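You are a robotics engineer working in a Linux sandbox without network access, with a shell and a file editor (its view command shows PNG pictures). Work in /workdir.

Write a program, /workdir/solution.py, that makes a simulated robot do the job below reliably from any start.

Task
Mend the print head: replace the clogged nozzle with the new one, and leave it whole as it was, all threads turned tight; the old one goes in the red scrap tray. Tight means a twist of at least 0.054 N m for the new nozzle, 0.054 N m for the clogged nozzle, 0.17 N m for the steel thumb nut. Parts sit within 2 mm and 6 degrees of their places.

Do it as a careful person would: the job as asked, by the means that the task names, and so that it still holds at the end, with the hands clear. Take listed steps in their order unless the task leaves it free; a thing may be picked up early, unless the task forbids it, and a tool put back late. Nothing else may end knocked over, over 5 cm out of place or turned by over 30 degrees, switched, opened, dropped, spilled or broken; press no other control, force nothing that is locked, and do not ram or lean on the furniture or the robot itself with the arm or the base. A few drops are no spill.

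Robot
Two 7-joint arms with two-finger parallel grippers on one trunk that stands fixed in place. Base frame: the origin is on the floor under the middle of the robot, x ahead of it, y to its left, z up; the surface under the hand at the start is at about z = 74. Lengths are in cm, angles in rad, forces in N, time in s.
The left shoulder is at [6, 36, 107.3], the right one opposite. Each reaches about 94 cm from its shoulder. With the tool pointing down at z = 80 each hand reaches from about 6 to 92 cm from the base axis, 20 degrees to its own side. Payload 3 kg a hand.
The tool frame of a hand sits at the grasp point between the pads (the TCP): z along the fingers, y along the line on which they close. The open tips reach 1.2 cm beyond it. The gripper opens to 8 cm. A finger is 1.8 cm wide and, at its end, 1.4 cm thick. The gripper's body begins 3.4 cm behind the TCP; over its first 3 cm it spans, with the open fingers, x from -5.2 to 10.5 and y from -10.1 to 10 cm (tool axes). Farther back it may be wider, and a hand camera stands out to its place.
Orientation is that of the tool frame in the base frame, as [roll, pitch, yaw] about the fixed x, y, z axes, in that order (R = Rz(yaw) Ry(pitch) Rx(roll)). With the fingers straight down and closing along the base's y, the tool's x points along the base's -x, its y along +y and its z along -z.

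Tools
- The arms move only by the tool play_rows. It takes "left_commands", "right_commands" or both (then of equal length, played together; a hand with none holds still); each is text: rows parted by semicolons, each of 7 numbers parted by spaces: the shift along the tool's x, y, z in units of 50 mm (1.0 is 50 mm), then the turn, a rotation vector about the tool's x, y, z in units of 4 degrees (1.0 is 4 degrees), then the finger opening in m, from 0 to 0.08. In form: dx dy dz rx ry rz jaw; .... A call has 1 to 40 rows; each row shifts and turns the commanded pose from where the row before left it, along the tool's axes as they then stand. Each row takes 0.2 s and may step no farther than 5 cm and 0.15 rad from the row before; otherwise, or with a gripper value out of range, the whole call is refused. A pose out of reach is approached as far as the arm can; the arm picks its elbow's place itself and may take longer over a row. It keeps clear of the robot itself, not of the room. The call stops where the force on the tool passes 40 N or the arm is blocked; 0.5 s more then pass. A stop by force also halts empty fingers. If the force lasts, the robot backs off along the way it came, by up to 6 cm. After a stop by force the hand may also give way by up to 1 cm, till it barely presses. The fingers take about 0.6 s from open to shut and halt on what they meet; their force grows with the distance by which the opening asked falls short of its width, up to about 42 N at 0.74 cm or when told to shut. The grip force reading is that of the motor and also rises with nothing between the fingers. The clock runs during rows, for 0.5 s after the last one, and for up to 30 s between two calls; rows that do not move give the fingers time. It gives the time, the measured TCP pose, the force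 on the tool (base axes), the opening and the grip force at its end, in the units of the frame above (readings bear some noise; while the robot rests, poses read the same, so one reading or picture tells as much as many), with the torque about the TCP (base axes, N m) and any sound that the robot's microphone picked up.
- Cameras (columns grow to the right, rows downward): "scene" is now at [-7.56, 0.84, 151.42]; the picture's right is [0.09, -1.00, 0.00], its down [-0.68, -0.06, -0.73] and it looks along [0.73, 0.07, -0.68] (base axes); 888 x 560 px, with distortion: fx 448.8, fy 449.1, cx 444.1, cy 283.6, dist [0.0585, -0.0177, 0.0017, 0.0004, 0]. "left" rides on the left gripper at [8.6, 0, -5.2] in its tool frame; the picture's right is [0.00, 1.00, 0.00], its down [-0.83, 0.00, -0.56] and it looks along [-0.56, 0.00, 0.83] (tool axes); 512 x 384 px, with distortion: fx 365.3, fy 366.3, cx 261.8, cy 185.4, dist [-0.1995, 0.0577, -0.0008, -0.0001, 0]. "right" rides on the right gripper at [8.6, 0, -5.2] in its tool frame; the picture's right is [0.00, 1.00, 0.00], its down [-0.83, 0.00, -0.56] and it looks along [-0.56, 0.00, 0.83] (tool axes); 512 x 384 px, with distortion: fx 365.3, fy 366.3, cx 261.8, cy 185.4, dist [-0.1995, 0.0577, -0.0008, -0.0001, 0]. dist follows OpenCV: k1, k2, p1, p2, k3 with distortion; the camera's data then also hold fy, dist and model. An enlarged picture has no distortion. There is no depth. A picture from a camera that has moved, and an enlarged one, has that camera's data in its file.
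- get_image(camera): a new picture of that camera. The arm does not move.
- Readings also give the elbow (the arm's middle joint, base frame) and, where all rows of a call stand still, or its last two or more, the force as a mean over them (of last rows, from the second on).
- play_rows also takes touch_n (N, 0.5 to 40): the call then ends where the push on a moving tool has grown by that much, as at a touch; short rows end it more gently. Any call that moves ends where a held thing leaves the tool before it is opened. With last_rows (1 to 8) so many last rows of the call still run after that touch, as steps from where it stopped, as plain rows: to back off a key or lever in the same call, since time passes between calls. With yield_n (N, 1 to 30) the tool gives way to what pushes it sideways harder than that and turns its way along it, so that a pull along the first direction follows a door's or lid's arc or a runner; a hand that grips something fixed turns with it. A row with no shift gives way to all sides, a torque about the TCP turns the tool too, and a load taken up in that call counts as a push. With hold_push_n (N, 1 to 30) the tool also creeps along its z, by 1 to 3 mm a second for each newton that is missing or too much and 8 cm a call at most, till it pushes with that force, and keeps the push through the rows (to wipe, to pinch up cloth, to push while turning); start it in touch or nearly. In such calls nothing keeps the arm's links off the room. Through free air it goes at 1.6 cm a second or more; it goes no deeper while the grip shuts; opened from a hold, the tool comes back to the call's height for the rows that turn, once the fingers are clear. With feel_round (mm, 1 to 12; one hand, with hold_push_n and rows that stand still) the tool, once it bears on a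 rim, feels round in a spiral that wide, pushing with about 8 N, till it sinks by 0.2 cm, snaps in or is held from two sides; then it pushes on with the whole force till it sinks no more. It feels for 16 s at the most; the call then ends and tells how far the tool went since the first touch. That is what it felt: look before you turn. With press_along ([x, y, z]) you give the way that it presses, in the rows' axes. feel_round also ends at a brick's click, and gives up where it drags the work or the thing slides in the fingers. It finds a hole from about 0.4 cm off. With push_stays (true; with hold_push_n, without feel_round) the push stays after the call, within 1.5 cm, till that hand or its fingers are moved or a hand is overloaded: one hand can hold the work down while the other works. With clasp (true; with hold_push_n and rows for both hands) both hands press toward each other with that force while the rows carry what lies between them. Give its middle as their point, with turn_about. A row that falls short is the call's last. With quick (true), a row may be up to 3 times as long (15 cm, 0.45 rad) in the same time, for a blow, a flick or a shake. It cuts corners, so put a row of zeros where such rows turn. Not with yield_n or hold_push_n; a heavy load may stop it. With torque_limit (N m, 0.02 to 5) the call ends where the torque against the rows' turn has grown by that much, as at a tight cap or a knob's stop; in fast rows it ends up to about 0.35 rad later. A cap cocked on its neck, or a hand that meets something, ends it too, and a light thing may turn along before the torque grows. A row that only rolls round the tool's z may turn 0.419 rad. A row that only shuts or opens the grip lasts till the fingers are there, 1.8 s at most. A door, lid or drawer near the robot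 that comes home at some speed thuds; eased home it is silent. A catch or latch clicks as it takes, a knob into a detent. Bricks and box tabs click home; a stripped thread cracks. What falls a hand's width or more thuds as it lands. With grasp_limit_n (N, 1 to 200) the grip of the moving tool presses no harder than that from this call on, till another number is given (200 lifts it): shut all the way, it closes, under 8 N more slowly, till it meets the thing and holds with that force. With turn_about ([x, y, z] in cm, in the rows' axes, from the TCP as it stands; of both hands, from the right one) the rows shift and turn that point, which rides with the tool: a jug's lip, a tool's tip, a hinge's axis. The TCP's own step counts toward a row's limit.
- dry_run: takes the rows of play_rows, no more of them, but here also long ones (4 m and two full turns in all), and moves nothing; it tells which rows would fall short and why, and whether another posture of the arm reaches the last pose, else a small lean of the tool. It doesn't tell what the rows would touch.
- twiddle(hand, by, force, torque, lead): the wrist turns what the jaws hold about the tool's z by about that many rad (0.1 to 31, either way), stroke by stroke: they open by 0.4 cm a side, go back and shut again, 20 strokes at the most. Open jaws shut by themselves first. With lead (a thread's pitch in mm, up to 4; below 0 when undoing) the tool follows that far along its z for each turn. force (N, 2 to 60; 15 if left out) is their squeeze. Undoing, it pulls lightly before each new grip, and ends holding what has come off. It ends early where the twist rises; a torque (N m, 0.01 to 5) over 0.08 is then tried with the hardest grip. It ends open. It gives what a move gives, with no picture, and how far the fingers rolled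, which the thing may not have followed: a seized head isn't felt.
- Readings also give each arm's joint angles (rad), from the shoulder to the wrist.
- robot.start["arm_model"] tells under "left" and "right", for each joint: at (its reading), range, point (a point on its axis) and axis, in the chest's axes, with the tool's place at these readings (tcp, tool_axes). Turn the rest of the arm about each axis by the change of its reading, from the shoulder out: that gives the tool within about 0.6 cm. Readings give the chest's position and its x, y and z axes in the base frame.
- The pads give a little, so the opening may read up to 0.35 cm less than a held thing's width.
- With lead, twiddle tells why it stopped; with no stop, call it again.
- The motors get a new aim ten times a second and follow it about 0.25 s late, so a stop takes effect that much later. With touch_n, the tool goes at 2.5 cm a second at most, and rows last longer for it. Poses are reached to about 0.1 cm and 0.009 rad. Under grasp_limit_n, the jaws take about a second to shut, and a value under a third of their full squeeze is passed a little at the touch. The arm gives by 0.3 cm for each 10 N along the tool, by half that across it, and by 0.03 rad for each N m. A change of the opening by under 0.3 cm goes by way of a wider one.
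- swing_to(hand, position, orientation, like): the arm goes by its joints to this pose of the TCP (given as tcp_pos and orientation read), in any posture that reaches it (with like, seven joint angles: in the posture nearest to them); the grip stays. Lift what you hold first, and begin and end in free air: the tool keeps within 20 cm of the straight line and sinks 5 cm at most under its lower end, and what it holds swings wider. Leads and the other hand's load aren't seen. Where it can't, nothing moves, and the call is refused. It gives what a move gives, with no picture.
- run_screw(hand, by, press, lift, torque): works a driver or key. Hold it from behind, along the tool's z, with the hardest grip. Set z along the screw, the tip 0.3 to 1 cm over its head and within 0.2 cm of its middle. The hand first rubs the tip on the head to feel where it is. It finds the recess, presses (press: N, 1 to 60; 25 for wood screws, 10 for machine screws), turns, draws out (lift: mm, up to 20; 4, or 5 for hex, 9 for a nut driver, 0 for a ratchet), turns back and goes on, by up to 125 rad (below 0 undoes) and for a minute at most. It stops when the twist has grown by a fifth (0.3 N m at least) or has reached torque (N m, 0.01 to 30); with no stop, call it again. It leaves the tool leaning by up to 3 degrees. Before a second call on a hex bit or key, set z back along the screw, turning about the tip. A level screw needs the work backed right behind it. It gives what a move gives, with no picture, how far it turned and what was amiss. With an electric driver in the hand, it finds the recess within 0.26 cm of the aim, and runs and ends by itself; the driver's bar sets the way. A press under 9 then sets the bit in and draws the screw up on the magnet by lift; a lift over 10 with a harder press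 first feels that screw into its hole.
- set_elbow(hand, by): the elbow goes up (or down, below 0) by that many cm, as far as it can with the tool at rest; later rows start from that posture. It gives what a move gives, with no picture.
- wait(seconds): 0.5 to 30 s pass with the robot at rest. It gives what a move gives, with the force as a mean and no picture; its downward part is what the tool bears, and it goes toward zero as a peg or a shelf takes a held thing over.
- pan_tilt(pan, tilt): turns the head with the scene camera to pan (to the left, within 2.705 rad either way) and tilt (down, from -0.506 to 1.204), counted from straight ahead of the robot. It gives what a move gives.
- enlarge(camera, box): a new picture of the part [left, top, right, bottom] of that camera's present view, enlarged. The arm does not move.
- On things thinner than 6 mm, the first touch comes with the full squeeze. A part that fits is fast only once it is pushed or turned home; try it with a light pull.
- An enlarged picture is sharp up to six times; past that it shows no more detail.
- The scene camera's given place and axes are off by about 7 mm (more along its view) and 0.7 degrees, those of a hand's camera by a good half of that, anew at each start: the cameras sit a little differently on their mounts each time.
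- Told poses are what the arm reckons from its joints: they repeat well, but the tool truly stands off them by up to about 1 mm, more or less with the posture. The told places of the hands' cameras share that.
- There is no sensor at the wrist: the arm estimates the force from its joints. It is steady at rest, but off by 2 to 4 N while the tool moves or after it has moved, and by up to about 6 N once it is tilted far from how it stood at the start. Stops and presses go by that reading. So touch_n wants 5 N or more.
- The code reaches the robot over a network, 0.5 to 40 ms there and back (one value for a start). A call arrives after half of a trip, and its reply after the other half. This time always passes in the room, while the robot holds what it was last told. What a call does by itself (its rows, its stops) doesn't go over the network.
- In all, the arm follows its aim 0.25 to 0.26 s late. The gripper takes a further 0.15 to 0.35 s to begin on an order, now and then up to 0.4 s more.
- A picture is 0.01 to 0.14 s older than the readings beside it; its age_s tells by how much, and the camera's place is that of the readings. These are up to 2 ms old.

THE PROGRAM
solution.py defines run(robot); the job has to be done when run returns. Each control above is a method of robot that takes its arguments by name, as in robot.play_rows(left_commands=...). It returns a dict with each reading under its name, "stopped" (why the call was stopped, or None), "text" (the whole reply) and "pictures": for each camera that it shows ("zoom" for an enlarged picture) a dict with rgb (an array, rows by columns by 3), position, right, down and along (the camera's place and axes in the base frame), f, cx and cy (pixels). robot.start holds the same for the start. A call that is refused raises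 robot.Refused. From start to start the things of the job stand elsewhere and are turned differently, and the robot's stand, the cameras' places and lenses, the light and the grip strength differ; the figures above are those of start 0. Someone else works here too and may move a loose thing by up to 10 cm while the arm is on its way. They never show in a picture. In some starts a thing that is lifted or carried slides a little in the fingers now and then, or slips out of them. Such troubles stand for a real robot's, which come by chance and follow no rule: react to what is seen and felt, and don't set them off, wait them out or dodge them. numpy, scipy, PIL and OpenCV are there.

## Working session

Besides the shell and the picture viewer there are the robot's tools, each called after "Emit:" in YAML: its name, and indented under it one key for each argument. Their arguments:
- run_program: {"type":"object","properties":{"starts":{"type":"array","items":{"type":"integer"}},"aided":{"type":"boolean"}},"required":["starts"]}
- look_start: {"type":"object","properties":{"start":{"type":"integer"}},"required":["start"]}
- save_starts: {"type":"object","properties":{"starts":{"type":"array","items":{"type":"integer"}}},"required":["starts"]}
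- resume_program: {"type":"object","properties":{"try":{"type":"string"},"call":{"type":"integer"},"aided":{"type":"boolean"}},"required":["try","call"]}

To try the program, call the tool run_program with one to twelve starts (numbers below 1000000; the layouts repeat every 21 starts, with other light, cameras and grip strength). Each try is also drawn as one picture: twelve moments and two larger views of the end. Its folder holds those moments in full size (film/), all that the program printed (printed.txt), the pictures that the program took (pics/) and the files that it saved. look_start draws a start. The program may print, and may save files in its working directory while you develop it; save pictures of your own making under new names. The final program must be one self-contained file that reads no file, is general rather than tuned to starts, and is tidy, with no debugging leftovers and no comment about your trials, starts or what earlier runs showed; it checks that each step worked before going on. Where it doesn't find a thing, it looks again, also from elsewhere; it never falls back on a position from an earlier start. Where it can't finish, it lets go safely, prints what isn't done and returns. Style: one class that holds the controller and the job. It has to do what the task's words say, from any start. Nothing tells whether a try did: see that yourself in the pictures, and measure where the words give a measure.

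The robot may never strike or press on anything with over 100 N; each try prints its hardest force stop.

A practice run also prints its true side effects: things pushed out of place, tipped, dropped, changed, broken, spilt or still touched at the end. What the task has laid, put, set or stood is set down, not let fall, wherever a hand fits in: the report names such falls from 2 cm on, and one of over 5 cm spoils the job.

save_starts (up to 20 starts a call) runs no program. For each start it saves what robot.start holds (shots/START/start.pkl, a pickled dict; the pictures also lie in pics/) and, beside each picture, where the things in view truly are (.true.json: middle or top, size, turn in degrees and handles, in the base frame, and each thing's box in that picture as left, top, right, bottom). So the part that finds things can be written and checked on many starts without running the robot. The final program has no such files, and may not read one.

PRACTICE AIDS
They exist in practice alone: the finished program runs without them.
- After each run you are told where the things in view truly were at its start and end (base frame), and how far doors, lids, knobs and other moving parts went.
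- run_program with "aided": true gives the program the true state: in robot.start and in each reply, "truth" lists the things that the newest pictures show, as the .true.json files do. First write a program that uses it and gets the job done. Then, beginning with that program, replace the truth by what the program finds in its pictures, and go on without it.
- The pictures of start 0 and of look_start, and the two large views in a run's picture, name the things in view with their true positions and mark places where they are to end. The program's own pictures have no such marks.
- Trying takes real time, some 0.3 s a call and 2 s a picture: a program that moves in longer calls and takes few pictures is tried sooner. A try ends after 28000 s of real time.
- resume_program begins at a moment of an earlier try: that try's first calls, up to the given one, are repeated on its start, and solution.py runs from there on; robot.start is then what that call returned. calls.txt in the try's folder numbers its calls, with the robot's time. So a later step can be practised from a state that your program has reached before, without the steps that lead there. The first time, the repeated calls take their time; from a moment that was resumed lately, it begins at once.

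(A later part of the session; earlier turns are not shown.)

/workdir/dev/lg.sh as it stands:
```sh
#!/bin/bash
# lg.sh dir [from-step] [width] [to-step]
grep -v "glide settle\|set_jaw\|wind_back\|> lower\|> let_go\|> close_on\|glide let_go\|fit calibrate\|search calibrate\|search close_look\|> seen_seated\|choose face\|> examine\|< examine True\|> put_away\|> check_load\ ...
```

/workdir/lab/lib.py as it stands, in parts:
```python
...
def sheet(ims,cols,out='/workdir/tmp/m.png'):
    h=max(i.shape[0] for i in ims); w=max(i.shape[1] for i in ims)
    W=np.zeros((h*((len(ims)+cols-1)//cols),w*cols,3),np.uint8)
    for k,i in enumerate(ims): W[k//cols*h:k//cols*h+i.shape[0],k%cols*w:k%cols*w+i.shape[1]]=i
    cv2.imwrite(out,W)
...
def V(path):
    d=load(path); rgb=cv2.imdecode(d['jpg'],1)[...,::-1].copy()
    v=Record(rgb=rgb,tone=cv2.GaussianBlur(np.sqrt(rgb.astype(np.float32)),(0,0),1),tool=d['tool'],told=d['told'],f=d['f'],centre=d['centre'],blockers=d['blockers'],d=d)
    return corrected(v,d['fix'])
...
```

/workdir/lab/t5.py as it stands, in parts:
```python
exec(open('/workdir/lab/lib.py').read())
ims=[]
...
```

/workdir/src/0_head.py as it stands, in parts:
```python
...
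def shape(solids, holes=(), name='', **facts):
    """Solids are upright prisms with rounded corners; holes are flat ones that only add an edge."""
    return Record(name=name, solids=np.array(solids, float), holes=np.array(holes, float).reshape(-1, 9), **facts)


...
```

```bash
cd /workdir && dev/lg.sh 025_start35 0 200 | head -40; echo ------; dev/lg.sh 025_start41 4 170 | grep -v "knurl\|follows" | head -70
```

```text
== 0 survey the bench #0 t0 real 0
 scan head v3 10 ['0.40 [78.88 5.78 78.25] yaw -90 tilt 0.0', '0.05 [51.32 4.91 78.25] yaw 90 tilt 0.0', '0.05 [51.47 6.65 78.25] yaw -90 tilt 0.0'] 
 search find_head head 0.42
 fit find_head head v4 0.79 moved [0.14 0.16 0. ] [78.65 5.65 78.25] yaw -89 tilt 0.0 
 scan scrap tray v4 35 ['0.69 [79.5 21.34 75.25] yaw -90 tilt 0.0', '0.18 [48.66 8.45 75.25] yaw 0 tilt 0.0', '0.17 [47.88 7.9 75.25] yaw 0 tilt 0.0'] TRUE ([77.0, 21.5, 74.4], -90.0, None)
 scan scrap tray v5 2 ['0.71 [79.18 21.27 75.25] yaw -90 tilt 0.0', '0.01 [62.6 39.05 75.25] yaw 0 tilt 0.0'] TRUE ([77.0, 21.5, 74.4], -90.0, None)
 scan new nozzle v4 22 ['0.41 [ 95.32 -13.78 76.01] yaw -90 tilt 0.0', '0.21 [ 95.98 -14.06 76.01] yaw -90 tilt 0.0', '0.16 [74.19 6.93 76.01] yaw -90 tilt 0.0'] TRUE ([92.4, -13.4, 76.0], -5.0, 0)
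 scan new nozzle v6 15 ['0.52 [ 95.81 -13.85 76.01] yaw -90 tilt 0.0', '0.15 [73.46 6.75 76.61] yaw -90 tilt 0.0', '0.14 [74.12 6.79 76.01] yaw -90 tilt 0.0'] TRUE ([92.4, -13.4, 76.0], -5.0, 0)
 > calibrate #6 t4
 fix [ 0.03 -0.26 0.14] [-0.24 0.02 0.32] head [76.02 6.11 74.09] -0.35
 > touch_head #25 t66
 #28 t80 glide lower [75.62, 1.38, 83.71] F [-0.8, -0.5, 1.8] w 0.17 T -0.06 TOUCH 
 fix [ 0.03 -0.26 0.22] [-0.24 0.02 0.32] head [76.02 6.11 74.01] -0.35
 stance new nozzle [32, 34] -0.05 [91.65 -9.2 76.04] yaw -171 tilt 58.9 axis [ 0.16 -0.84 0.52] TRUE ([92.4, -13.4, 76.0], -5.0, 0)
 < examine False
 > find #34 t87 new nozzle
 stance new nozzle [37, 39] -0.05 [76.4 6.04 81.8 ] yaw -111 tilt 121.3 axis [-0.8 0.29 -0.52] TRUE ([92.4, -13.4, 76.0], -5.0, 0)
 < examine False
 scan new nozzle v41 11 ['0.23 [73.27 6.21 74.72] yaw -30 tilt 90.0', '0.22 [ 86.54 -13.32 74.72] yaw -170 tilt 90.0', '0.22 [73.4 6.25 75.32] yaw -10 tilt 90.0'] TRUE ([92.4, -13.4, 76.0], -5.0, 0)
 scan new nozzle v42 2 ['0.25 [73.38 6.31 74.72] yaw -30 tilt 90.0', '0.23 [72.87 7.69 76.62] yaw -90 tilt 0.0'] TRUE ([92.4, -13.4, 76.0], -5.0, 0)
 scan new nozzle v43 7 ['0.22 [ 85.82 -14.21 74.72] yaw -110 tilt 90.0', '0.20 [ 85.93 -14.19 74.72] yaw -110 tilt 90.0', '0.17 [ 76.42 -14.4 74.72] yaw -250 tilt 90.0'] TRUE ([92.4, -13.4, 76.0], -5.
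 scan new nozzle v44 3 ['0.19 [ 70.34 -13.43 74.72] yaw -150 tilt 90.0', '0.18 [ 70.35 -13.46 74.72] yaw -150 tilt 90.0', '0.18 [ 77.08 -13.64 74.72] yaw -190 tilt 90.0'] TRUE ([92.4, -13.4, 76.0], -5
 scan new nozzle v45 9 ['0.22 [ 85.86 -14.22 74.72] yaw -110 tilt 90.0', '0.21 [ 85.83 -14.19 74.72] yaw -110 tilt 90.0', '0.19 [ 79.54 -13.22 74.72] yaw -170 tilt 90.0'] TRUE ([92.4, -13.4, 76.0], -5
 scan new nozzle v46 7 ['0.20 [ 79.54 -13.22 74.72] yaw -170 tilt 90.0', '0.20 [ 84.35 -13.23 74.72] yaw -170 tilt 90.0', '0.18 [ 69.77 -13.48 74.72] yaw -150 tilt 90.0'] TRUE ([92.4, -13.4, 76.0], -5
 scan new nozzle v48 9 ['0.21 [ 59.17 -14.3 74.72] yaw -250 tilt 90.0', '0.20 [ 58.83 -13.84 74.72] yaw -230 tilt 90.0', '0.19 [ 75.1 -13.67 74.72] yaw -210 tilt 90.0'] TRUE ([92.4, -13.4, 76.0], -5.0
 scan new nozzle v49 6 ['0.21 [ 58.8 -13.9 74.72] yaw -230 tilt 90.0', '0.19 [ 58.79 -13.92 74.72] yaw -230 tilt 90.0', '0.16 [ 69.17 -15.5 74.72] yaw -70 tilt 90.0'] TRUE ([92.4, -13.4, 76.0], -5.0, 
 scan new nozzle v50 5 ['0.19 [ 73.29 -13.63 74.72] yaw -210 tilt 90.0', '0.18 [ 67.63 -13.42 74.72] yaw -190 tilt 90.0', '0.18 [ 67.22 -13.41 74.72] yaw -190 tilt 90.0'] TRUE ([92.4, -13.4, 76.0], -5
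 scan new nozzle v51 5 ['0.19 [ 74. -13.63 74.72] yaw -210 tilt 90.0', '0.18 [ 63.87 -13.41 74.72] yaw -190 tilt 90.0', '0.17 [ 73.56 -13.76 74.72] yaw -210 tilt 90.0'] TRUE ([92.4, -13.4, 76.0], -5.0
 scan new nozzle v52 7 ['0.20 [ 58.83 -13.41 74.72] yaw -190 tilt 90.0', '0.16 [ 72.8 -15.56 74.72] yaw -70 tilt 90.0', '0.15 [ 70.72 -13.94 74.72] yaw -170 tilt 90.0'] TRUE ([92.4, -13.4, 76.0], -5.0
 scan new nozzle v53 6 ['0.21 [ 58.79 -13.96 74.72] yaw -230 tilt 90.0', '0.16 [ 71.4 -15.5 74.72] yaw -70 tilt 90.0', '0.15 [ 66.65 -13.9 74.72] yaw -170 tilt 90.0'] TRUE ([92.4, -13.4, 76.0], -5.0, 
 scan new nozzle v56 22 ['0.38 [ 97.13 -13.65 74.72] yaw 90 tilt 90.0', '0.36 [75.44 8.86 74.72] yaw -210 tilt 90.0', '0.32 [74.87 5.94 75.32] yaw 30 tilt 90.0'] TRUE ([92.4, -13.4, 76.0], -5.0, 0)
 scan new nozzle v57 15 ['0.54 [ 93.2 -13.39 76.02] yaw -90 tilt 0.0', '0.33 [75.25 8.81 74.72] yaw -210 tilt 90.0', '0.31 [74.59 8.77 75.32] yaw -210 tilt 90.0'] TRUE ([92.4, -13.4, 76.0], -5.0, 0)
 stance new nozzle [60, 62] 0.00 [ 92.33 -10.37 74.76] yaw -90 tilt 0.0 axis [0. 0. 1.] TRUE ([92.4, -13.4, 76.0], -5.0, 0)
 < examine False
 scan new nozzle v64 16 ['0.32 [ 56.28 -16.97 74.72] yaw -10 tilt 90.0', '0.32 [ 56.22 -17.03 74.72] yaw -10 tilt 90.0', '0.28 [ 56.46 -13.88 74.72] yaw -170 tilt 90.0'] TRUE ([92.4, -13.4, 76.0], -5.
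 scan new nozzle v65 1 ['0.24 [ 56.85 -14.05 74.72] yaw -170 tilt 90.0'] TRUE ([92.4, -13.4, 76.0], -5.0, 0)
 scan new nozzle v66 6 ['0.27 [ 77.32 -17.21 74.72] yaw 10 tilt 90.0', '0.26 [ 65.66 -14.13 74.72] yaw -170 tilt 90.0', '0.24 [ 66.91 -14.12 74.72] yaw -170 tilt 90.0'] TRUE ([92.4, -13.4, 76.0], -5.0
 scan new nozzle v67 7 ['0.27 [ 62.51 -14.12 74.72] yaw -170 tilt 90.0', '0.26 [ 72.95 -17.18 74.72] yaw 10 tilt 90.0', '0.25 [ 62.34 -14.12 74.72] yaw -170 tilt 90.0'] TRUE ([92.4, -13.4, 76.0], -5.0
 scan new nozzle v68 6 ['0.32 [ 56.14 -17.1 74.72] yaw -10 tilt 90.0', '0.32 [ 56.09 -17.04 74.72] yaw -10 tilt 90.0', '0.24 [ 64.81 -14.12 74.72] yaw -170 tilt 90.0'] TRUE ([92.4, -13.4, 76.0], -5.0,
 scan new nozzle v69 7 ['0.27 [ 70.49 -17.14 74.72] yaw 10 tilt 90.0', '0.27 [ 59.75 -14.09 74.72] yaw -170 tilt 90.0', '0.24 [ 70.67 -17.16 74.72] yaw 10 tilt 90.0'] TRUE ([92.4, -13.4, 76.0], -5.0, 
------
== 4 take off the clogged nozzle #114 t259 real 360
 > unscrew #114 t259 clogged nozzle
 fit check_head head v117 0.88 moved [0.02 0.02 0. ] [80.95 11.08 78.3 ] yaw -90 tilt 0.0 
 > scrap #140 t328
 choose scrap 144 left [81.76 25.86 77.41] yaw -100 pitch 35 roll 0 cost 1.89 room [0.98 1.8 3. ] spare 2.7 0.0s
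 fit <genexpr> scrap tray v142 0.62 moved [-0.05 0.13 0. ] [81.8 26.56 75.34] yaw -90 tilt 0.0 TRUE ([82.0, 26.5, 75.2], -90.0, 0)
 fit <genexpr> scrap tray v142 0.55 moved [ 0.03 -0.08 0. ] [81.92 26.56 75.34] yaw -90 tilt 0.0 TRUE ([82.0, 26.5, 75.2], -90.0, 0)
 < lower -0.91
 choose scrap 144 left [81.7 25.99 77.41] yaw -100 pitch 35 roll 0 cost 1.70 room [0.98 1.8 3. ] spare 2.8 0.0s
 fit <genexpr> scrap tray v147 0.50 moved [ 0.04 -0.08 0. ] [81.85 26.48 75.34] yaw -90 tilt 0.0 TRUE ([82.1, 27.3, 75.2], -90.0, 0)
 fit <genexpr> scrap tray v147 0.63 moved [-0.09 -0.04 0. ] [81.86 27.38 75.34] yaw -90 tilt 0.0 TRUE ([82.1, 27.3, 75.2], -90.0, 0)
 < lower -0.96
 choose scrap 144 left [81.76 26.81 77.41] yaw -100 pitch 35 roll 0 cost 1.70 room [0.98 1.8 3. ] spare 3.0 0.0s
 fit <genexpr> scrap tray v153 0.56 moved [0.01 0. 0. ] [81.87 27.39 75.34] yaw -90 tilt 0.0 TRUE ([82.1, 27.3, 75.2], -90.0, 0)
 fit <genexpr> scrap tray v153 0.58 moved [0.09 0.02 0. ] [82.2 27.58 75.34] yaw -90 tilt 0.0 TRUE ([82.1, 27.3, 75.2], -90.0, 0)
 < lower -0.84
 choose scrap 144 left [82.1 27.01 77.41] yaw -100 pitch 35 roll 0 cost 1.70 room [0.98 1.8 3. ] spare 2.7 0.0s
 fit <genexpr> scrap tray v158 0.61 moved [ 0.01 -0.09 0. ] [82.21 27.48 75.34] yaw -90 tilt 0.0 TRUE ([82.1, 27.4, 75.2], -90.0, 0)
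 fit <genexpr> scrap tray v158 0.44 moved [-0.1 0.05 0. ] [81.89 27.66 75.34] yaw -90 tilt 0.0 TRUE ([82.1, 27.4, 75.2], -90.0, 0)
 < lower -0.89
 < scrap False
 > scrap #161 t360
 choose scrap 144 left [82.11 26.92 77.41] yaw -100 pitch 35 roll 0 cost 1.70 room [0.98 1.8 3. ] spare 2.7 0.0s
 fit <genexpr> scrap tray v163 0.62 moved [0.04 0.02 0. ] [82.25 27.51 75.34] yaw -90 tilt 0.0 TRUE ([82.1, 27.4, 75.2], -90.0, 0)
 fit <genexpr> scrap tray v163 0.45 moved [-0.1 -0.05 0. ] [81.93 27.69 75.34] yaw -90 tilt 0.0 TRUE ([82.1, 27.4, 75.2], -90.0, 0)
 < lower -0.90
 choose scrap 144 left [82.15 26.94 77.41] yaw -100 pitch 35 roll 0 cost 1.70 room [0.98 1.8 3. ] spare 2.7 0.0s
 fit <genexpr> scrap tray v169 0.60 moved [-0.04 0.01 0. ] [82.21 27.52 75.34] yaw -90 tilt 0.0 TRUE ([82.1, 27.4, 75.2], -90.0, 0)
 fit <genexpr> scrap tray v169 0.56 moved [ 0.14 -0.05 0. ] [82.21 27.7 75.34] yaw -90 tilt 0.0 TRUE ([82.1, 27.4, 75.2], -90.0, 0)
 < lower -0.91
 choose scrap 144 left [82.11 26.95 77.41] yaw -100 pitch 35 roll 0 cost 1.70 room [0.98 1.8 3. ] spare 2.7 0.0s
 fit <genexpr> scrap tray v174 0.64 moved [0.03 0.01 0. ] [82.24 27.53 75.34] yaw -90 tilt 0.0 TRUE ([82.1, 27.4, 75.2], -90.0, 0)
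 fit <genexpr> scrap tray v174 0.39 moved [0.01 0.02 0. ] [82.04 27.79 75.34] yaw -90 tilt 0.0 TRUE ([82.1, 27.4, 75.2], -90.0, 0)
 < lower -0.93
 choose scrap 144 left [82.14 26.96 77.41] yaw -100 pitch 35 roll 0 cost 1.70 room [0.98 1.8 3. ] spare 2.7 0.0s
 fit <genexpr> scrap tray v179 0.57 moved [-0.02 -0.01 0. ] [82.22 27.52 75.34] yaw -90 tilt 0.0 TRUE ([82.1, 27.4, 75.2], -90.0, 0)
 fit <genexpr> scrap tray v179 0.55 moved [0.16 0.02 0. ] [82.22 27.8 75.34] yaw -90 tilt 0.0 TRUE ([82.1, 27.4, 75.2], -90.0, 0)
 < lower -0.94
 < scrap False
 > scrap #182 t384
 choose scrap 144 left [82.12 26.95 77.41] yaw -100 pitch 35 roll 0 cost 1.70 room [0.98 1.8 3. ] spare 2.7 0.0s
 fit <genexpr> scrap tray v184 0.58 moved [0.01 0.02 0. ] [82.22 27.54 75.34] yaw -90 tilt 0.0 TRUE ([82.1, 27.4, 75.2], -90.0, 0)
 fit <genexpr> scrap tray v184 0.39 moved [ 0.04 -0.04 0. ] [82.07 27.73 75.34] yaw -90 tilt 0.0 TRUE ([82.1, 27.4, 75.2], -90.0, 0)
 < lower -0.93
 choose scrap 144 left [82.12 26.97 77.41] yaw -100 pitch 35 roll 0 cost 1.70 room [0.98 1.8 3. ] spare 2.7 0.0s
 fit <genexpr> scrap tray v189 0.56 moved [ 0.01 -0. 0. ] [82.24 27.54 75.34] yaw -90 tilt 0.0 TRUE ([82.1, 27.4, 75.2], -90.0, 0)
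 fit <genexpr> scrap tray v189 0.38 moved [ 0.02 -0.07 0. ] [82.07 27.73 75.34] yaw -90 tilt 0.0 TRUE ([82.1, 27.4, 75.2], -90.0, 0)
 < lower -0.95
 choose scrap 144 left [82.14 26.97 77.41] yaw -100 pitch 35 roll 0 cost 1.70 room [0.98 1.8 3. ] spare 2.7 0.0s
 fit <genexpr> scrap tray v195 0.62 moved [-0.02 -0.03 0. ] [82.22 27.51 75.34] yaw -90 tilt 0.0 TRUE ([82.1, 27.4, 75.2], -90.0, 0)
 fit <genexpr> scrap tray v195 0.48 moved [ 0.03 -0.05 0. ] [82.05 27.52 75.34] yaw -90 tilt 0.0 TRUE ([82.1, 27.4, 75.2], -90.0, 0)
 < lower -0.96
 choose scrap 144 left [82.12 26.94 77.41] yaw -100 pitch 35 roll 0 cost 1.70 room [0.98 1.8 3. ] spare 2.7 0.0s
 fit <genexpr> scrap tray v200 0.61 moved [ 0. -0. 0.] [82.22 27.51 75.34] yaw -90 tilt 0.0 TRUE ([82.1, 27.4, 75.2], -90.0, 0)
 fit <genexpr> scrap tray v200 0.51 moved [-0.13 -0.02 0. ] [81.91 27.75 75.34] yaw -91 tilt 0.0 TRUE ([82.1, 27.4, 75.2], -90.0, 0)
 < lower -0.97
 < scrap False
 > scrap #203 t409
 choose scrap 144 left [82.12 26.94 77.41] yaw -100 pitch 35 roll 0 cost 1.70 room [0.98 1.8 3. ] spare 2.7 0.0s
 fit <genexpr> scrap tray v205 0.62 moved [-0.02 0.02 0. ] [82.2 27.53 75.34] yaw -90 tilt 0.0 TRUE ([82.1, 27.4, 75.2], -90.0, 0)
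 fit <genexpr> scrap tray v205 0.54 moved [ 0.16 -0.04 0. ] [82.2 27.72 75.34] yaw -90 tilt 0.0 TRUE ([82.1, 27.4, 75.2], -90.0, 0)
 < lower -0.97
 choose scrap 144 left [82.1 26.96 77.41] yaw -100 pitch 35 roll 0 cost 1.70 room [0.98 1.8 3. ] spare 2.7 0.0s
 fit <genexpr> scrap tray v210 0.61 moved [ 0.03 -0.03 0. ] [82.23 27.5 75.34] yaw -90 tilt 0.0 TRUE ([82.1, 27.4, 75.2], -90.0, 0)
 fit <genexpr> scrap tray v210 0.58 moved [-0.07 -0.08 0. ] [81.91 27.49 75.34] yaw -90 tilt 0.0 TRUE ([82.1, 27.4, 75.2], -90.0, 0)
 < lower -0.97
 choose scrap 144 left [82.13 26.94 77.41] yaw -100 pitch 35 roll 0 cost 1.70 room [0.98 1.8 3. ] spare 2.7 0.0s
 fit <genexpr> scrap tray v215 0.62 moved [ 0.02 -0.01 0. ] [82.24 27.5 75.34] yaw -90 tilt 0.0 TRUE ([82.1, 27.4, 75.2], -90.0, 0)
 fit <genexpr> scrap tray v215 0.42 moved [ 0.03 -0.08 0. ] [82.08 27.68 75.34] yaw -90 tilt 0.0 TRUE ([82.1, 27.4, 75.2], -90.0, 0)
 < lower -1.00
```

```bash
cd /workdir && for r in 31 26 23 29 28 33 36; do echo "#### $r"; dev/lg.sh 025_start$r 0 185 | grep -B3 -A1 "> find\|> miss\|DROPPED\|set_in False" | grep -v "^--\|knurl\|scan new nozzle.*\['0.[012]" | head -24; done
```

```text
#### 31
 #31 t64 glide lower [75.55, 1.11, 83.69] F [-0.7, 0.2, 0.4] w 0.19 T 0.12 TOUCH 
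 < lower -0.12
 fix [ 0.14 -0.32 0.38] [-0.07 0.08 -0.07] head [75.99 5.88 73.99] -0.11
 > find #33 t66 new nozzle
 stance new nozzle [36, 38] 0.00 [76.46 8.03 83.52] yaw -80 tilt 90.0 axis [ 0.17 -0.99 -0. ] TRUE ([80.7, 3.0, 76.6], -95.0, 0)
 fit <genexpr> heater cover v227 0.00 moved [0. 0.01 0. ] [66.46 14.34 75.14] yaw -90 tilt 0.0 TRUE ([67.6, 20.0, 75.2], -99.0, 0)
 fit <genexpr> heater cover v227 0.00 moved [0. 0. 0.] [65.33 15.08 75.14] yaw -90 tilt 0.0 TRUE ([67.6, 20.0, 75.2], -99.0, 0)
 < pick_up False
 > find #227 t442 heater cover
 scan heater cover v230 1 ['0.74 [68.44 23.67 75.14] yaw -90 tilt 0.0'] TRUE ([68.4, 23.8, 75.1], -101.0, 0)
#### 26
 fit <genexpr> cooling duct v322 0.07 moved [0.03 0.08 0. ] [60.96 2.38 75.05] yaw 3 tilt 0.0 TRUE ([55.5, 2.1, 75.0], -6.0, 0)
 fit <genexpr> cooling duct v322 0.10 moved [0.04 0.2 0. ] [59.66 1.76 75.05] yaw 17 tilt 0.0 TRUE ([55.5, 2.1, 75.0], -6.0, 0)
 < pick_up False
 > find #322 t649 cooling duct
 scan cooling duct v325 3 ['0.61 [55.55 2.05 75.05] yaw -10 tilt 0.0', '0.02 [ 69.43 -11.75 75.05] yaw -80 tilt 0.0', '0.02 [ 69.09 -11.62 75.45] yaw -80 tilt 0.0'] TRUE ([55.5, 2.1, 75
#### 23
 > touch_head #27 t66
 #30 t78 glide lower [75.59, -14.1, 83.76] F [1.7, 0.7, -1.0] w 0.2 T 0.21 TOUCH 
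 fix [-0.5 -0.22 0.18] [-0.38 0.06 0.06] head [75.95 -8.98 74.06] -0.15
 > find #32 t81 new nozzle
 stance new nozzle [35, 37] 0.06 [78.58 5.15 46.13] yaw -200 tilt 90.0 axis [ 0.94 -0.34 0. ] TRUE ([92.1, -30.4, 76.0], -131.0, 0)
#### 29
 > touch_head #25 t51
 #28 t61 glide lower [70.38, -12.95, 83.73] F [-0.3, -1.1, 1.2] w 0.2 T 0.01 TOUCH 
 fix [-0.67 -0.15 0.35] [ 0.07 0.44 -0.06] head [67.18 -9.26 74.03] 44.94
 > find #30 t64 scrap tray
 scan scrap tray v33 0 [] TRUE ([56.9, 2.5, 75.2], -45.0, 0)
#### 28
 fit <genexpr> heater cover v220 0.39 moved [ 0.06 -0.29 0. ] [66.32 19. 75.15] yaw -90 tilt 0.0 TRUE ([66.6, 18.5, 75.2], -90.0, 1)
 fit <genexpr> heater cover v220 0.90 moved [0.01 0.04 0. ] [66.38 18.74 75.15] yaw -90 tilt 0.0 TRUE ([66.6, 18.5, 75.2], -90.0, 1)
 < close_on False
 > miss #224 t454 heater cover
 < miss False
 < pick_up False
 > find #226 t457 heater cover
 scan heater cover v229 1 ['0.70 [67.73 12.22 75.15] yaw -90 tilt 0.0'] TRUE ([67.9, 12.3, 75.1], -84.0, 0)
#### 33
 #261 t486 glide lower [67.35, -9.81, 83.44] F [0.6, 0.7, 0.6] w 2.5 T -0.01 TOUCH 
 #262 t487 glide lower [67.35, -9.8, 83.4] F [0.1, 1.1, -1.1] w 2.5 T 0.06 TOUCH 
 < lower 1.93
 < set_in False
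 > park #263 t489
 fit <genexpr> cooling duct v295 0.16 moved [ 0.07 -0.12 0. ] [61.98 7.16 75.02] yaw -78 tilt 0.0 TRUE ([59.1, 13.3, 75.0], -78.0, 0)
 fit <genexpr> cooling duct v295 0.22 moved [0. 0.21 0. ] [60.65 8.75 75.02] yaw -93 tilt 0.0 TRUE ([59.1, 13.3, 75.0], -78.0, 0)
 < pick_up False
 > find #295 t531 cooling duct
 scan cooling duct v298 4 ['0.63 [58.58 14.43 75.02] yaw -80 tilt 0.0', '0.08 [75.12 23.07 75.02] yaw -250 tilt 180.0', '0.02 [74.38 -5.01 75.42] yaw -230 tilt 0.0'] TRUE ([58.6, 14.5, 
 fit <genexpr> cooling duct v309 0.93 moved [-0.06 0.06 0. ] [58.51 14.35 75.11] yaw -78 tilt 0.0 TRUE ([58.6, 14.5, 75.0], -78.0, 0)
 fit <genexpr> cooling duct v309 0.93 moved [-0.06 0.05 0. ] [58.51 14.35 75.11] yaw -78 tilt 0.0 TRUE ([58.6, 14.5, 75.0], -78.0, 0)
 < close_on False
 > miss #314 t559 cooling duct
 < miss False
 < pick_up False
 > find #316 t562 cooling duct
 scan cooling duct v319 2 ['0.66 [58.96 14.42 75.02] yaw -80 tilt 0.0', '0.02 [73.84 22.88 75.02] yaw -180 tilt 180.0'] TRUE ([59.0, 14.6, 75.0], -79.0, 0)
#### 36
 #29 t60 glide lower [70.28, -12.83, 83.73] F [-0.3, 0.2, 0.6] w 0.2 T -0.2 TOUCH 
 < lower 0.19
 fix [ 0.06 -0. -0.02] [-0.07 -0.07 -0. ] head [67.18 -9.2 74.03] 44.95
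 > find #31 t63 scrap tray
 scan scrap tray v34 0 [] TRUE ([56.9, 2.5, 75.2], -45.0, 0)
 choose pull_off 2 right [67.47 -8.84 82.23] yaw 135 pitch 0 roll 0 cost 2.11 room [1.5 7. 3. ] spare 13.3 0.0s
 fit check_head head v104 0.79 moved [-0.07 -0.02 0. ] [67.07 -9.18 78.24] yaw -45 tilt 0.0 
 #109 t223 glide pull_off [67.35, -8.85, 85.88] F [-0.1, 0.9, -0.7] w 3.05 T -0.22 SLIP 
 DROPPED #110 {'cooling duct': array([67.36, -8.86, 85.27])}
 > find #110 t225 cooling duct
 stance cooling duct [113, 115] 0.76 [67.62 -8.86 82.76] yaw -48 tilt 13.0 axis [-0.13 0.19 0.97] TRUE ([67.6, -8.9, 82.7], -48.0, 12)
```

```bash
cd /workdir && for r in 29 36 23 31; do echo "#### $r"; dev/lg.sh 025_start$r 0 150 1 | grep "scan\|stance" | sed "s/yaw [-0-9]* //g" | head -12; done; dev/lg.sh 025_start33 6 175 7 | head -42 | grep -v "#"
```

```text
#### 29
 scan head v3 4 ['0.36 [66.88 -8.98 78.25] tilt 0.0', '0.20 [82.88 13.6 78.25] tilt 0.0', '0.15 [86.35 1.59 78.25] tilt 0.0'] 
 scan scrap tray v4 11 ['0.15 [40.52 16. 75.25] tilt 0.0', '0.13 [38.86 15.07 75.25] tilt 0.0', '0.12 [40.2 16.46 75.25] tilt 
 scan scrap tray v5 4 ['0.13 [37.64 24.75 75.25] tilt 0.0', '0.09 [38.11 24.07 75.25] tilt 0.0', '0.05 [56.74 5.44 75.25] tilt 0.
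 scan scrap tray v6 5 ['0.11 [45.52 20.15 75.25] tilt 0.0', '0.08 [45.42 20.31 75.25] tilt 0.0', '0.08 [52.35 30.45 75.25] tilt 0
 scan scrap tray v7 13 ['0.13 [28.5 4.91 75.25] tilt 0.0', '0.13 [32.28 7.49 75.25] tilt 0.0', '0.12 [30.33 2.04 75.25] tilt 0.0']
 scan new nozzle v4 30 ['0.51 [67. 2.83 76.01] tilt 0.0', '0.17 [61.97 -9.5 76.61] tilt 0.0', '0.17 [ 64.85 -36.92 76.01] tilt
 scan new nozzle v8 3 ['0.59 [67.03 2.82 76.01] tilt 0.0', '0.15 [62.56 -9.65 76.01] tilt 0.0', '0.14 [61.99 -9.58 76.61] tilt
 scan scrap tray v33 0 [] TRUE ([56.9, 2.5, 75.2], -45.0, 0)
 scan scrap tray v35 4 ['0.30 [56.84 2.03 75.28] tilt 0.0', '0.24 [ 49.1 -28.38 75.28] tilt 0.0', '0.05 [ 46.69 -19.53 75.28] t
 scan scrap tray v36 3 ['0.30 [56.87 2.21 75.28] tilt 0.0', '0.02 [51.64 13.72 75.28] tilt 0.0', '0.01 [ 48.42 -17.39 75.28] t
 scan scrap tray v37 3 ['0.24 [ 48.84 -28.16 75.28] tilt 0.0', '0.11 [56.17 1.81 75.28] tilt 0.0', '0.05 [ 46.5 -19.55 75.28] t
 stance new nozzle [39, 42] 0.82 [67.47 2.57 76.08] tilt 0.0 axis [-0. -0. 1.] TRUE ([67.5, 2.6, 76.0], 89.0, 0)
#### 36
 scan head v3 3 ['0.39 [68.28 -9.87 78.25] tilt 0.0', '0.18 [86.23 10.01 78.25] tilt 0.0', '0.02 [32.41 -6.31 78.25] tilt 0.0'
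 scan scrap tray v4 12 ['0.17 [42.05 16.03 75.25] tilt 0.0', '0.15 [40.94 14.88 75.25] tilt 0.0', '0.15 [38.21 11.78 75.25] til
 scan scrap tray v5 5 ['0.10 [38.64 24.05 75.25] tilt 0.0', '0.08 [39.02 23.68 75.25] tilt 0.0', '0.06 [58.57 1.61 75.25] tilt 0
 scan scrap tray v6 13 ['0.13 [31.77 6.61 75.25] tilt 0.0', '0.13 [34.88 6.16 75.25] tilt 0.0', '0.12 [43.64 17.67 75.25] tilt 
 scan scrap tray v7 6 ['0.09 [45.37 17.92 75.25] tilt 0.0', '0.08 [58.38 9.79 75.25] tilt 0.0', '0.07 [55.26 30.31 75.25] tilt 
 scan new nozzle v4 24 ['0.40 [72.63 1.01 76.01] tilt 0.0', '0.17 [ 65.83 -37.99 76.01] tilt 0.0', '0.16 [ 65.97 -37.88 76.01] yaw -90
 scan new nozzle v8 9 ['0.57 [72.68 0.97 76.01] tilt 0.0', '0.16 [ 63.89 -10.38 76.01] tilt 0.0', '0.15 [ 63.19 -10.37 76.61] 
 scan scrap tray v34 0 [] TRUE ([56.9, 2.5, 75.2], -45.0, 0)
 scan scrap tray v36 4 ['0.31 [57.39 2.25 75.28] tilt 0.0', '0.25 [ 48.93 -26.88 75.28] tilt 0.0', '0.08 [52.53 12.35 75.28] ti
 scan scrap tray v37 4 ['0.31 [57.14 2.51 75.28] tilt 0.0', '0.09 [44.81 17.93 75.28] tilt 0.0', '0.02 [ 48.28 -16.55 75.28] t
 scan scrap tray v38 3 ['0.24 [ 48.36 -27.4 75.28] tilt 0.0', '0.06 [55.56 0.92 75.28] tilt 0.0', '0.06 [ 46.64 -19.08 75.28] ti
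 stance new nozzle [40, 42] 0.86 [71.47 1.56 76.11] tilt 0.0 axis [0. 0. 1.] TRUE ([71.5, 1.5, 76.0], 68.0, 0)
#### 23
 scan head v3 9 ['0.41 [75.89 -8.96 78.25] tilt 0.0', '0.05 [49.34 11.82 78.25] tilt 0.0', '0.05 [49.16 11.93 78.25] tilt 0.0'
 scan scrap tray v4 41 ['0.66 [76.56 6.34 75.25] tilt 0.0', '0.19 [46.13 9.47 75.25] tilt 0.0', '0.19 [46.28 10.29 75.25] tilt 0.0
 scan scrap tray v5 1 ['0.69 [76.53 6.33 75.25] tilt 0.0'] TRUE ([77.0, 6.5, 74.4], -90.0, None)
 scan new nozzle v4 26 ['0.24 [ 91.89 -30.17 76.01] tilt 0.0', '0.24 [ 91.92 -30.24 76.01] tilt 0.0', '0.18 [ 91.43 -30.19 76.01] yaw 
 scan new nozzle v6 17 ['0.20 [ 92.17 -30.53 76.01] tilt 0.0', '0.19 [ 92.17 -30.47 76.01] tilt 0.0', '0.18 [ 88.23 -29.77 76.01] yaw 
 scan new nozzle v7 18 ['0.23 [ 92.06 -30.5 76.01] tilt 0.0', '0.22 [ 92.14 -30.51 76.01] tilt 0.0', '0.20 [ 92.03 -30.47 76.01] yaw -
 scan new nozzle v8 14 ['0.20 [ 92.22 -30.55 76.01] tilt 0.0', '0.20 [ 92.21 -30.51 76.01] tilt 0.0', '0.18 [ 92.23 -30.43 76.01] yaw 
 scan new nozzle v9 11 ['0.15 [ 72.3 -29.86 76.01] tilt 0.0', '0.14 [ 72.01 -29.82 76.01] tilt 0.0', '0.13 [ 54.01 -29.95 76.01] yaw -
 scan new nozzle v10 12 ['0.15 [ 75.94 -29.76 76.01] tilt 0.0', '0.14 [ 75.91 -29.74 76.01] tilt 0.0', '0.13 [ 57.5 -29.87 76.01] yaw 
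 stance new nozzle [35, 37] 0.06 [78.58 5.15 46.13] tilt 90.0 axis [ 0.94 -0.34 0. ] TRUE ([92.1, -30.4, 76.0], -131.0, 0)
 scan new nozzle v39 3 ['0.22 [73.56 -5.86 74.77] tilt 90.0', '0.21 [72.84 -8.21 76.67] tilt 0.0', '0.19 [72.23 -8.68 78.82] 
 scan new nozzle v40 3 ['0.25 [74.26 -5.89 74.77] tilt 90.0', '0.23 [72.97 -8.12 76.67] tilt 0.0', '0.22 [72.35 -8.6 78.82] t
#### 31
 scan head v3 6 ['0.40 [76.19 5.02 78.25] tilt 0.0', '0.14 [90.54 -5.99 78.25] tilt 0.0', '0.05 [49.91 26.16 78.25] tilt 0.0']
 scan scrap tray v4 13 ['0.67 [77.3 20.65 75.25] tilt 0.0', '0.14 [44.29 28.39 75.25] tilt 0.0', '0.13 [45.15 27.25 75.25] tilt
 scan scrap tray v5 1 ['0.70 [77.27 20.62 75.25] tilt 0.0'] TRUE ([77.0, 21.5, 74.4], -90.0, None)
 scan new nozzle v4 22 ['0.17 [72.05 6.49 76.01] tilt 0.0', '0.16 [81.34 2.21 76.01] tilt 0.0', '0.16 [71.3 6.34 76.61] tilt 0
 scan new nozzle v6 5 ['0.18 [81.4 2.16 76.01] tilt 0.0', '0.15 [71.19 6.36 76.61] tilt 0.0', '0.14 [71.82 6.4 76.01] tilt 0.0
 scan new nozzle v7 16 ['0.19 [81.54 2.09 76.01] tilt 0.0', '0.16 [73.67 2.04 82.61] tilt 0.0', '0.16 [71.19 6.37 76.61] tilt 
 scan new nozzle v8 6 ['0.15 [ 67.99 -15.84 76.01] tilt 0.0', '0.13 [ 54.06 -16.13 76.01] tilt 0.0', '0.13 [ 54.09 -16.13 76.01] yaw -
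 scan new nozzle v9 17 ['0.20 [81.54 2.09 76.01] tilt 0.0', '0.16 [73.43 2.03 82.61] tilt 0.0', '0.15 [71.22 6.29 76.61] tilt 
 scan new nozzle v10 8 ['0.15 [ 71.88 -16.07 76.01] tilt 0.0', '0.12 [ 54.5 -16.09 76.01] tilt 0.0', '0.12 [ 54.03 -16.11 76.01] yaw -
 stance new nozzle [36, 38] 0.00 [76.46 8.03 83.52] tilt 90.0 axis [ 0.17 -0.99 -0. ] TRUE ([80.7, 3.0, 76.6], -95.0, 0)
 scan new nozzle v40 16 ['0.24 [ 86.85 -13.49 74.7 ] tilt 90.0', '0.23 [ 87.04 -13.53 74.7 ] tilt 90.0', '0.21 [84.47 2.25 74.7 ] ya
 scan new nozzle v41 7 ['0.23 [ 88.07 -16.05 74.7 ] tilt 90.0', '0.18 [ 75.9 -14.73 74.7 ] tilt 90.0', '0.18 [ 79.67 -13.48 74.7 ] yaw
 choose plan_grasp 9432 right [ 72.35 -21.68 76.02] yaw 60 pitch 0 roll 0 cost 0.00 room [2.92 0.8 3. ] spare 11.9 0.0s
 choose plan_grasp 270 right [ 72.35 -21.68 76.02] yaw 60 pitch 0 roll 0 cost 0.00 room [2.92 0.8 3. ] spare 11.9 0.0s
 fit <genexpr> heater cover v207 0.73 moved [-0.08 0.02 0. ] [ 72.27 -21.66 75.17] yaw -45 tilt 0.0 TRUE ([72.3, -21.6, 75.1], -45.0, 0)
 fit <genexpr> heater cover v207 0.73 moved [ 0.03 -0.04 0. ] [ 72.27 -21.66 75.17] yaw -45 tilt 0.0 TRUE ([72.3, -21.6, 75.1], -45.0, 0)
 choose plan_grasp 270 right [ 72.27 -21.66 76.02] yaw 60 pitch 0 roll 0 cost 0.00 room [2.94 0.8 3. ] spare 11.9 0.0s
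 fit <genexpr> heater cover v210 0.76 moved [0.03 0.05 0. ] [ 72.3 -21.6 75.17] yaw -45 tilt 0.0 TRUE ([72.3, -21.6, 75.1], -45.0, 0)
 fit <genexpr> heater cover v210 0.76 moved [-0.01 -0.02 0. ] [ 72.3 -21.6 75.17] yaw -45 tilt 0.0 TRUE ([72.3, -21.6, 75.1], -45.0, 0)
 < pick_up True
 choose set_in 36 right [67.14 -9.37 81.51] yaw 110 pitch -0 roll 0 cost 0.14 room [0.8 6.29 3. ] spare 13.8 0.0s
 fit check_load heater cover v217 0.98 moved [-0.1 0.1 0. ] [66.97 -9.19 84.1 ] yaw 5 tilt 1.1 TRUE ([67.1, -9.2, 84.1], 5.0, 0)
 load [66.97 -9.19 84.1 ] yaw 5 tilt 1.1
 fit check_head head v217 0.78 moved [-0.02 0.05 0. ] [67.11 -9.27 78.23] yaw -45 tilt 0.0 
 < lower 0.94
 fit check_load heater cover v225 0.91 moved [-0.06 0.01 0.01] [67.07 -9.24 84.01] yaw 5 tilt 0.3 TRUE ([67.2, -9.3, 84.0], 5.0, 1)
 load [67.07 -9.24 84.01] yaw 5 tilt 0.3
 fit check_head head v225 0.80 moved [-0.03 -0. 0. ] [67.08 -9.28 78.23] yaw -45 tilt 0.0 
 < lower 0.95
 fit check_load heater cover v233 0.89 moved [0.03 0.03 0.01] [67.11 -9.21 84.06] yaw 5 tilt 0.1 TRUE ([67.2, -9.3, 84.1], 6.0, 1)
 load [67.11 -9.21 84.06] yaw 5 tilt 0.1
 fit check_head head v233 0.79 moved [0.04 0.03 0. ] [67.12 -9.25 78.23] yaw -45 tilt 0.0 
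 < lower 0.97
 fit check_load heater cover v241 0.93 moved [ 0. -0.02 0.03] [67.11 -9.33 84.07] yaw 5 tilt 0.6 TRUE ([67.2, -9.4, 84.1], 5.0, 1)
 load [67.11 -9.33 84.07] yaw 5 tilt 0.6
 fit check_head head v241 0.80 moved [-0.01 -0.02 0. ] [67.11 -9.27 78.23] yaw -45 tilt 0.0 
 < lower 0.97
 fit check_load heater cover v249 0.94 moved [ 0.01 -0.02 -0.06] [67.14 -9.32 84.01] yaw 5 tilt 0.7 TRUE ([67.3, -9.4, 84.0], 5.0, 2)
 load [67.14 -9.32 84.01] yaw 5 tilt 0.7
 fit check_head head v249 0.81 moved [ 0.01 -0.01 0. ] [67.12 -9.28 78.23] yaw -45 tilt 0.0 
 < lower 0.91
```

```bash
cd /workdir && sed -n '/^== 6/,/^== 7/p' runs/025_start33/log.txt | grep "TOUCH\|< lower\|choose set_in\|check_\(load\|head\) [hp]" | sed 's/  */ /g; s/glide lower//; s/fit check_//' | cut -c1-150 | sed -n '1,60p' | grep -v "> check"; grep -h "fix \[" runs/025_start33/log.txt; grep -c . runs/025_start33/log.txt; for r in runs/02[345]*; do echo -n "$r: "; sed -n '/^== 6/,/^== 7/p' $r/log.txt | grep "< lower" | awk '{printf "%.2f ", $3}'; echo; done
```

```text
 < lower -0.009999999999990905
 choose set_in 36 right [67.14 -9.37 81.51] yaw 110 pitch -0 roll 0 cost 0.14 room [0.8 6.29 3. ] spare 13.8 0.0s
 load heater cover v217 0.98 moved [-0.1 0.1 0. ] [66.97 -9.19 84.1 ] yaw 5 tilt 1.1 TRUE ([67.1, -9.2, 84.1], 5.0, 0)
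 head print head v217 0.78 moved [-0.02 0.05 0. ] [67.11 -9.27 78.23] yaw -45 tilt 0.0 TRUE None
 #221 t444  [67.19, -9.57, 82.45] F [-0.8, 0.9, 0.7] w 2.5 T 0.09 TOUCH 
 #222 t445  [67.2, -9.55, 82.45] F [-0.6, 1.2, 0.1] w 2.5 T 0.11 TOUCH 
 < lower 0.9461226848208071
 load heater cover v225 0.91 moved [-0.06 0.01 0.01] [67.07 -9.24 84.01] yaw 5 tilt 0.3 TRUE ([67.2, -9.3, 84.0], 5.0, 1)
 head print head v225 0.80 moved [-0.03 -0. 0. ] [67.08 -9.28 78.23] yaw -45 tilt 0.0 TRUE None
 #229 t452  [67.26, -9.49, 82.46] F [1.5, -0.4, 0.5] w 2.48 T 0.07 TOUCH 
 #230 t454  [67.27, -9.45, 82.45] F [0.8, -0.1, -0.6] w 2.5 T 0.05 TOUCH 
 < lower 0.9563024099779653
 load heater cover v233 0.89 moved [0.03 0.03 0.01] [67.11 -9.21 84.06] yaw 5 tilt 0.1 TRUE ([67.2, -9.3, 84.1], 6.0, 1)
 head print head v233 0.79 moved [0.04 0.03 0. ] [67.12 -9.25 78.23] yaw -45 tilt 0.0 TRUE None
 #237 t461  [67.15, -9.11, 82.46] F [1.6, 0.7, -0.6] w 2.5 T 0.14 TOUCH 
 #238 t462  [67.15, -9.15, 82.46] F [1.9, -0.8, -0.3] w 2.5 T 0.12 TOUCH 
 < lower 0.9729885490972094
 load heater cover v241 0.93 moved [ 0. -0.02 0.03] [67.11 -9.33 84.07] yaw 5 tilt 0.6 TRUE ([67.2, -9.4, 84.1], 5.0, 1)
 head print head v241 0.80 moved [-0.01 -0.02 0. ] [67.11 -9.27 78.23] yaw -45 tilt 0.0 TRUE None
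 #245 t470  [67.25, -9.58, 82.44] F [-1.1, 0.6, 0.8] w 2.5 T 0.12 TOUCH 
 #246 t471  [67.24, -9.58, 82.43] F [-0.1, 0.0, -0.6] w 2.5 T 0.15 TOUCH 
 < lower 0.9793688675464693
 load heater cover v249 0.94 moved [ 0.01 -0.02 -0.06] [67.14 -9.32 84.01] yaw 5 tilt 0.7 TRUE ([67.3, -9.4, 84.0], 5.0, 2)
 head print head v249 0.81 moved [ 0.01 -0.01 0. ] [67.12 -9.28 78.23] yaw -45 tilt 0.0 TRUE None
 #253 t478  [67.11, -9.03, 82.46] F [0.3, 1.5, 1.7] w 2.5 T 0.01 TOUCH 
 #254 t480  [67.1, -9.02, 82.43] F [-0.5, 1.8, -0.4] w 2.5 T -0.02 TOUCH 
 < lower 0.9142837491113198
 load heater cover v257 0.94 moved [-0.04 0.02 0.05] [67.05 -9.23 84.14] yaw 5 tilt 1.4 TRUE ([67.2, -9.3, 84.2], 5.0, 0)
 head print head v257 0.79 moved [-0.03 0.01 0. ] [67.09 -9.27 78.23] yaw -45 tilt 0.0 TRUE None
 #261 t486  [67.35, -9.81, 83.44] F [0.6, 0.7, 0.6] w 2.5 T -0.01 TOUCH 
 #262 t487  [67.35, -9.8, 83.4] F [0.1, 1.1, -1.1] w 2.5 T 0.06 TOUCH 
 < lower 1.9367331615736845
 #265 t495  [72.61, -21.82, 75.99] F [0.5, -0.8, 0.0] w 2.5 T 0.13 TOUCH 
 < lower 0.017702045628240626
 < lower -0.0899999999999892
 choose set_in 36 right [67.07 -9.21 81.52] yaw 110 pitch -0 roll 0 cost 0.14 room [0.8 6.3 3. ] spare 13.8 0.0s
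 load heater cover v282 0.70 moved [-0.08 0.08 -0.01] [66.97 -9.09 84.1 ] yaw 55 tilt 3.4 TRUE ([67.0, -9.2, 84.2], 57.0, 0)
 head print head v282 0.80 moved [0.04 0. 0. ] [67.13 -9.26 78.23] yaw -45 tilt 0.0 TRUE None
 #285 t523  [67.16, -9.16, 81.43] F [2.2, 3.1, -0.9] w 2.56 T 0.02 TOUCH {'heard': 'snap'}
 < lower -0.03230037778030237
    fix [ 0.5   0.37 -0.57] [-0.51  0.05  0.15] head [67.11 -9.27 74.  ] 45.01
    fix [ 0.5   0.37 -0.59] [-0.51  0.05  0.15] head [67.11 -9.27 74.02] 45.01
414
runs/023_start2: -0.03 0.02 
runs/023_start7: 0.04 0.03 
runs/024_start10: 
runs/024_start14: 
runs/024_start15: 
runs/024_start20: 
runs/024_start4: 0.03 -0.00 
runs/024_start6: 
runs/024_start8: 
runs/024_start9: 0.01 0.03 
runs/025_start23: -0.02 0.00 
runs/025_start26: -0.04 0.02 
runs/025_start28: 0.00 -0.01 0.00 
runs/025_start29: 0.01 -0.01 
runs/025_start31: -0.03 0.97 0.01 
runs/025_start33: -0.01 0.95 0.96 0.97 0.98 0.91 1.94 0.02 -0.09 -0.03 
runs/025_start35: 
runs/025_start36: -0.01 -0.02 
runs/025_start40: -0.04 0.01 
runs/025_start41: 
```

```bash
cd /workdir && cat > lab/t9.py <<'EOF'
exec(open('/workdir/lab/lib.py').read())
ims=[]
for a in sys.argv[1:]:
    run,n=a.split(':'); run=glob.glob('runs/0*'+run.replace('/','_start'))[-1]
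    v=V(f'{run}/view_{n}.pkl'); ims.append(cv2.resize(np.ascontiguousarray(v.rgb[...,::-1]),(480,int(480*v.rgb.shape[0]/v.rgb.shape[1])),interpolation=cv2.INTER_AREA))
sheet(ims,3)
EOF
python3 lab/t9.py 25/29:4 25/29:33 25/29:35 25/29:36 25/35:32 25/23:7
```

```text
(no output)
```

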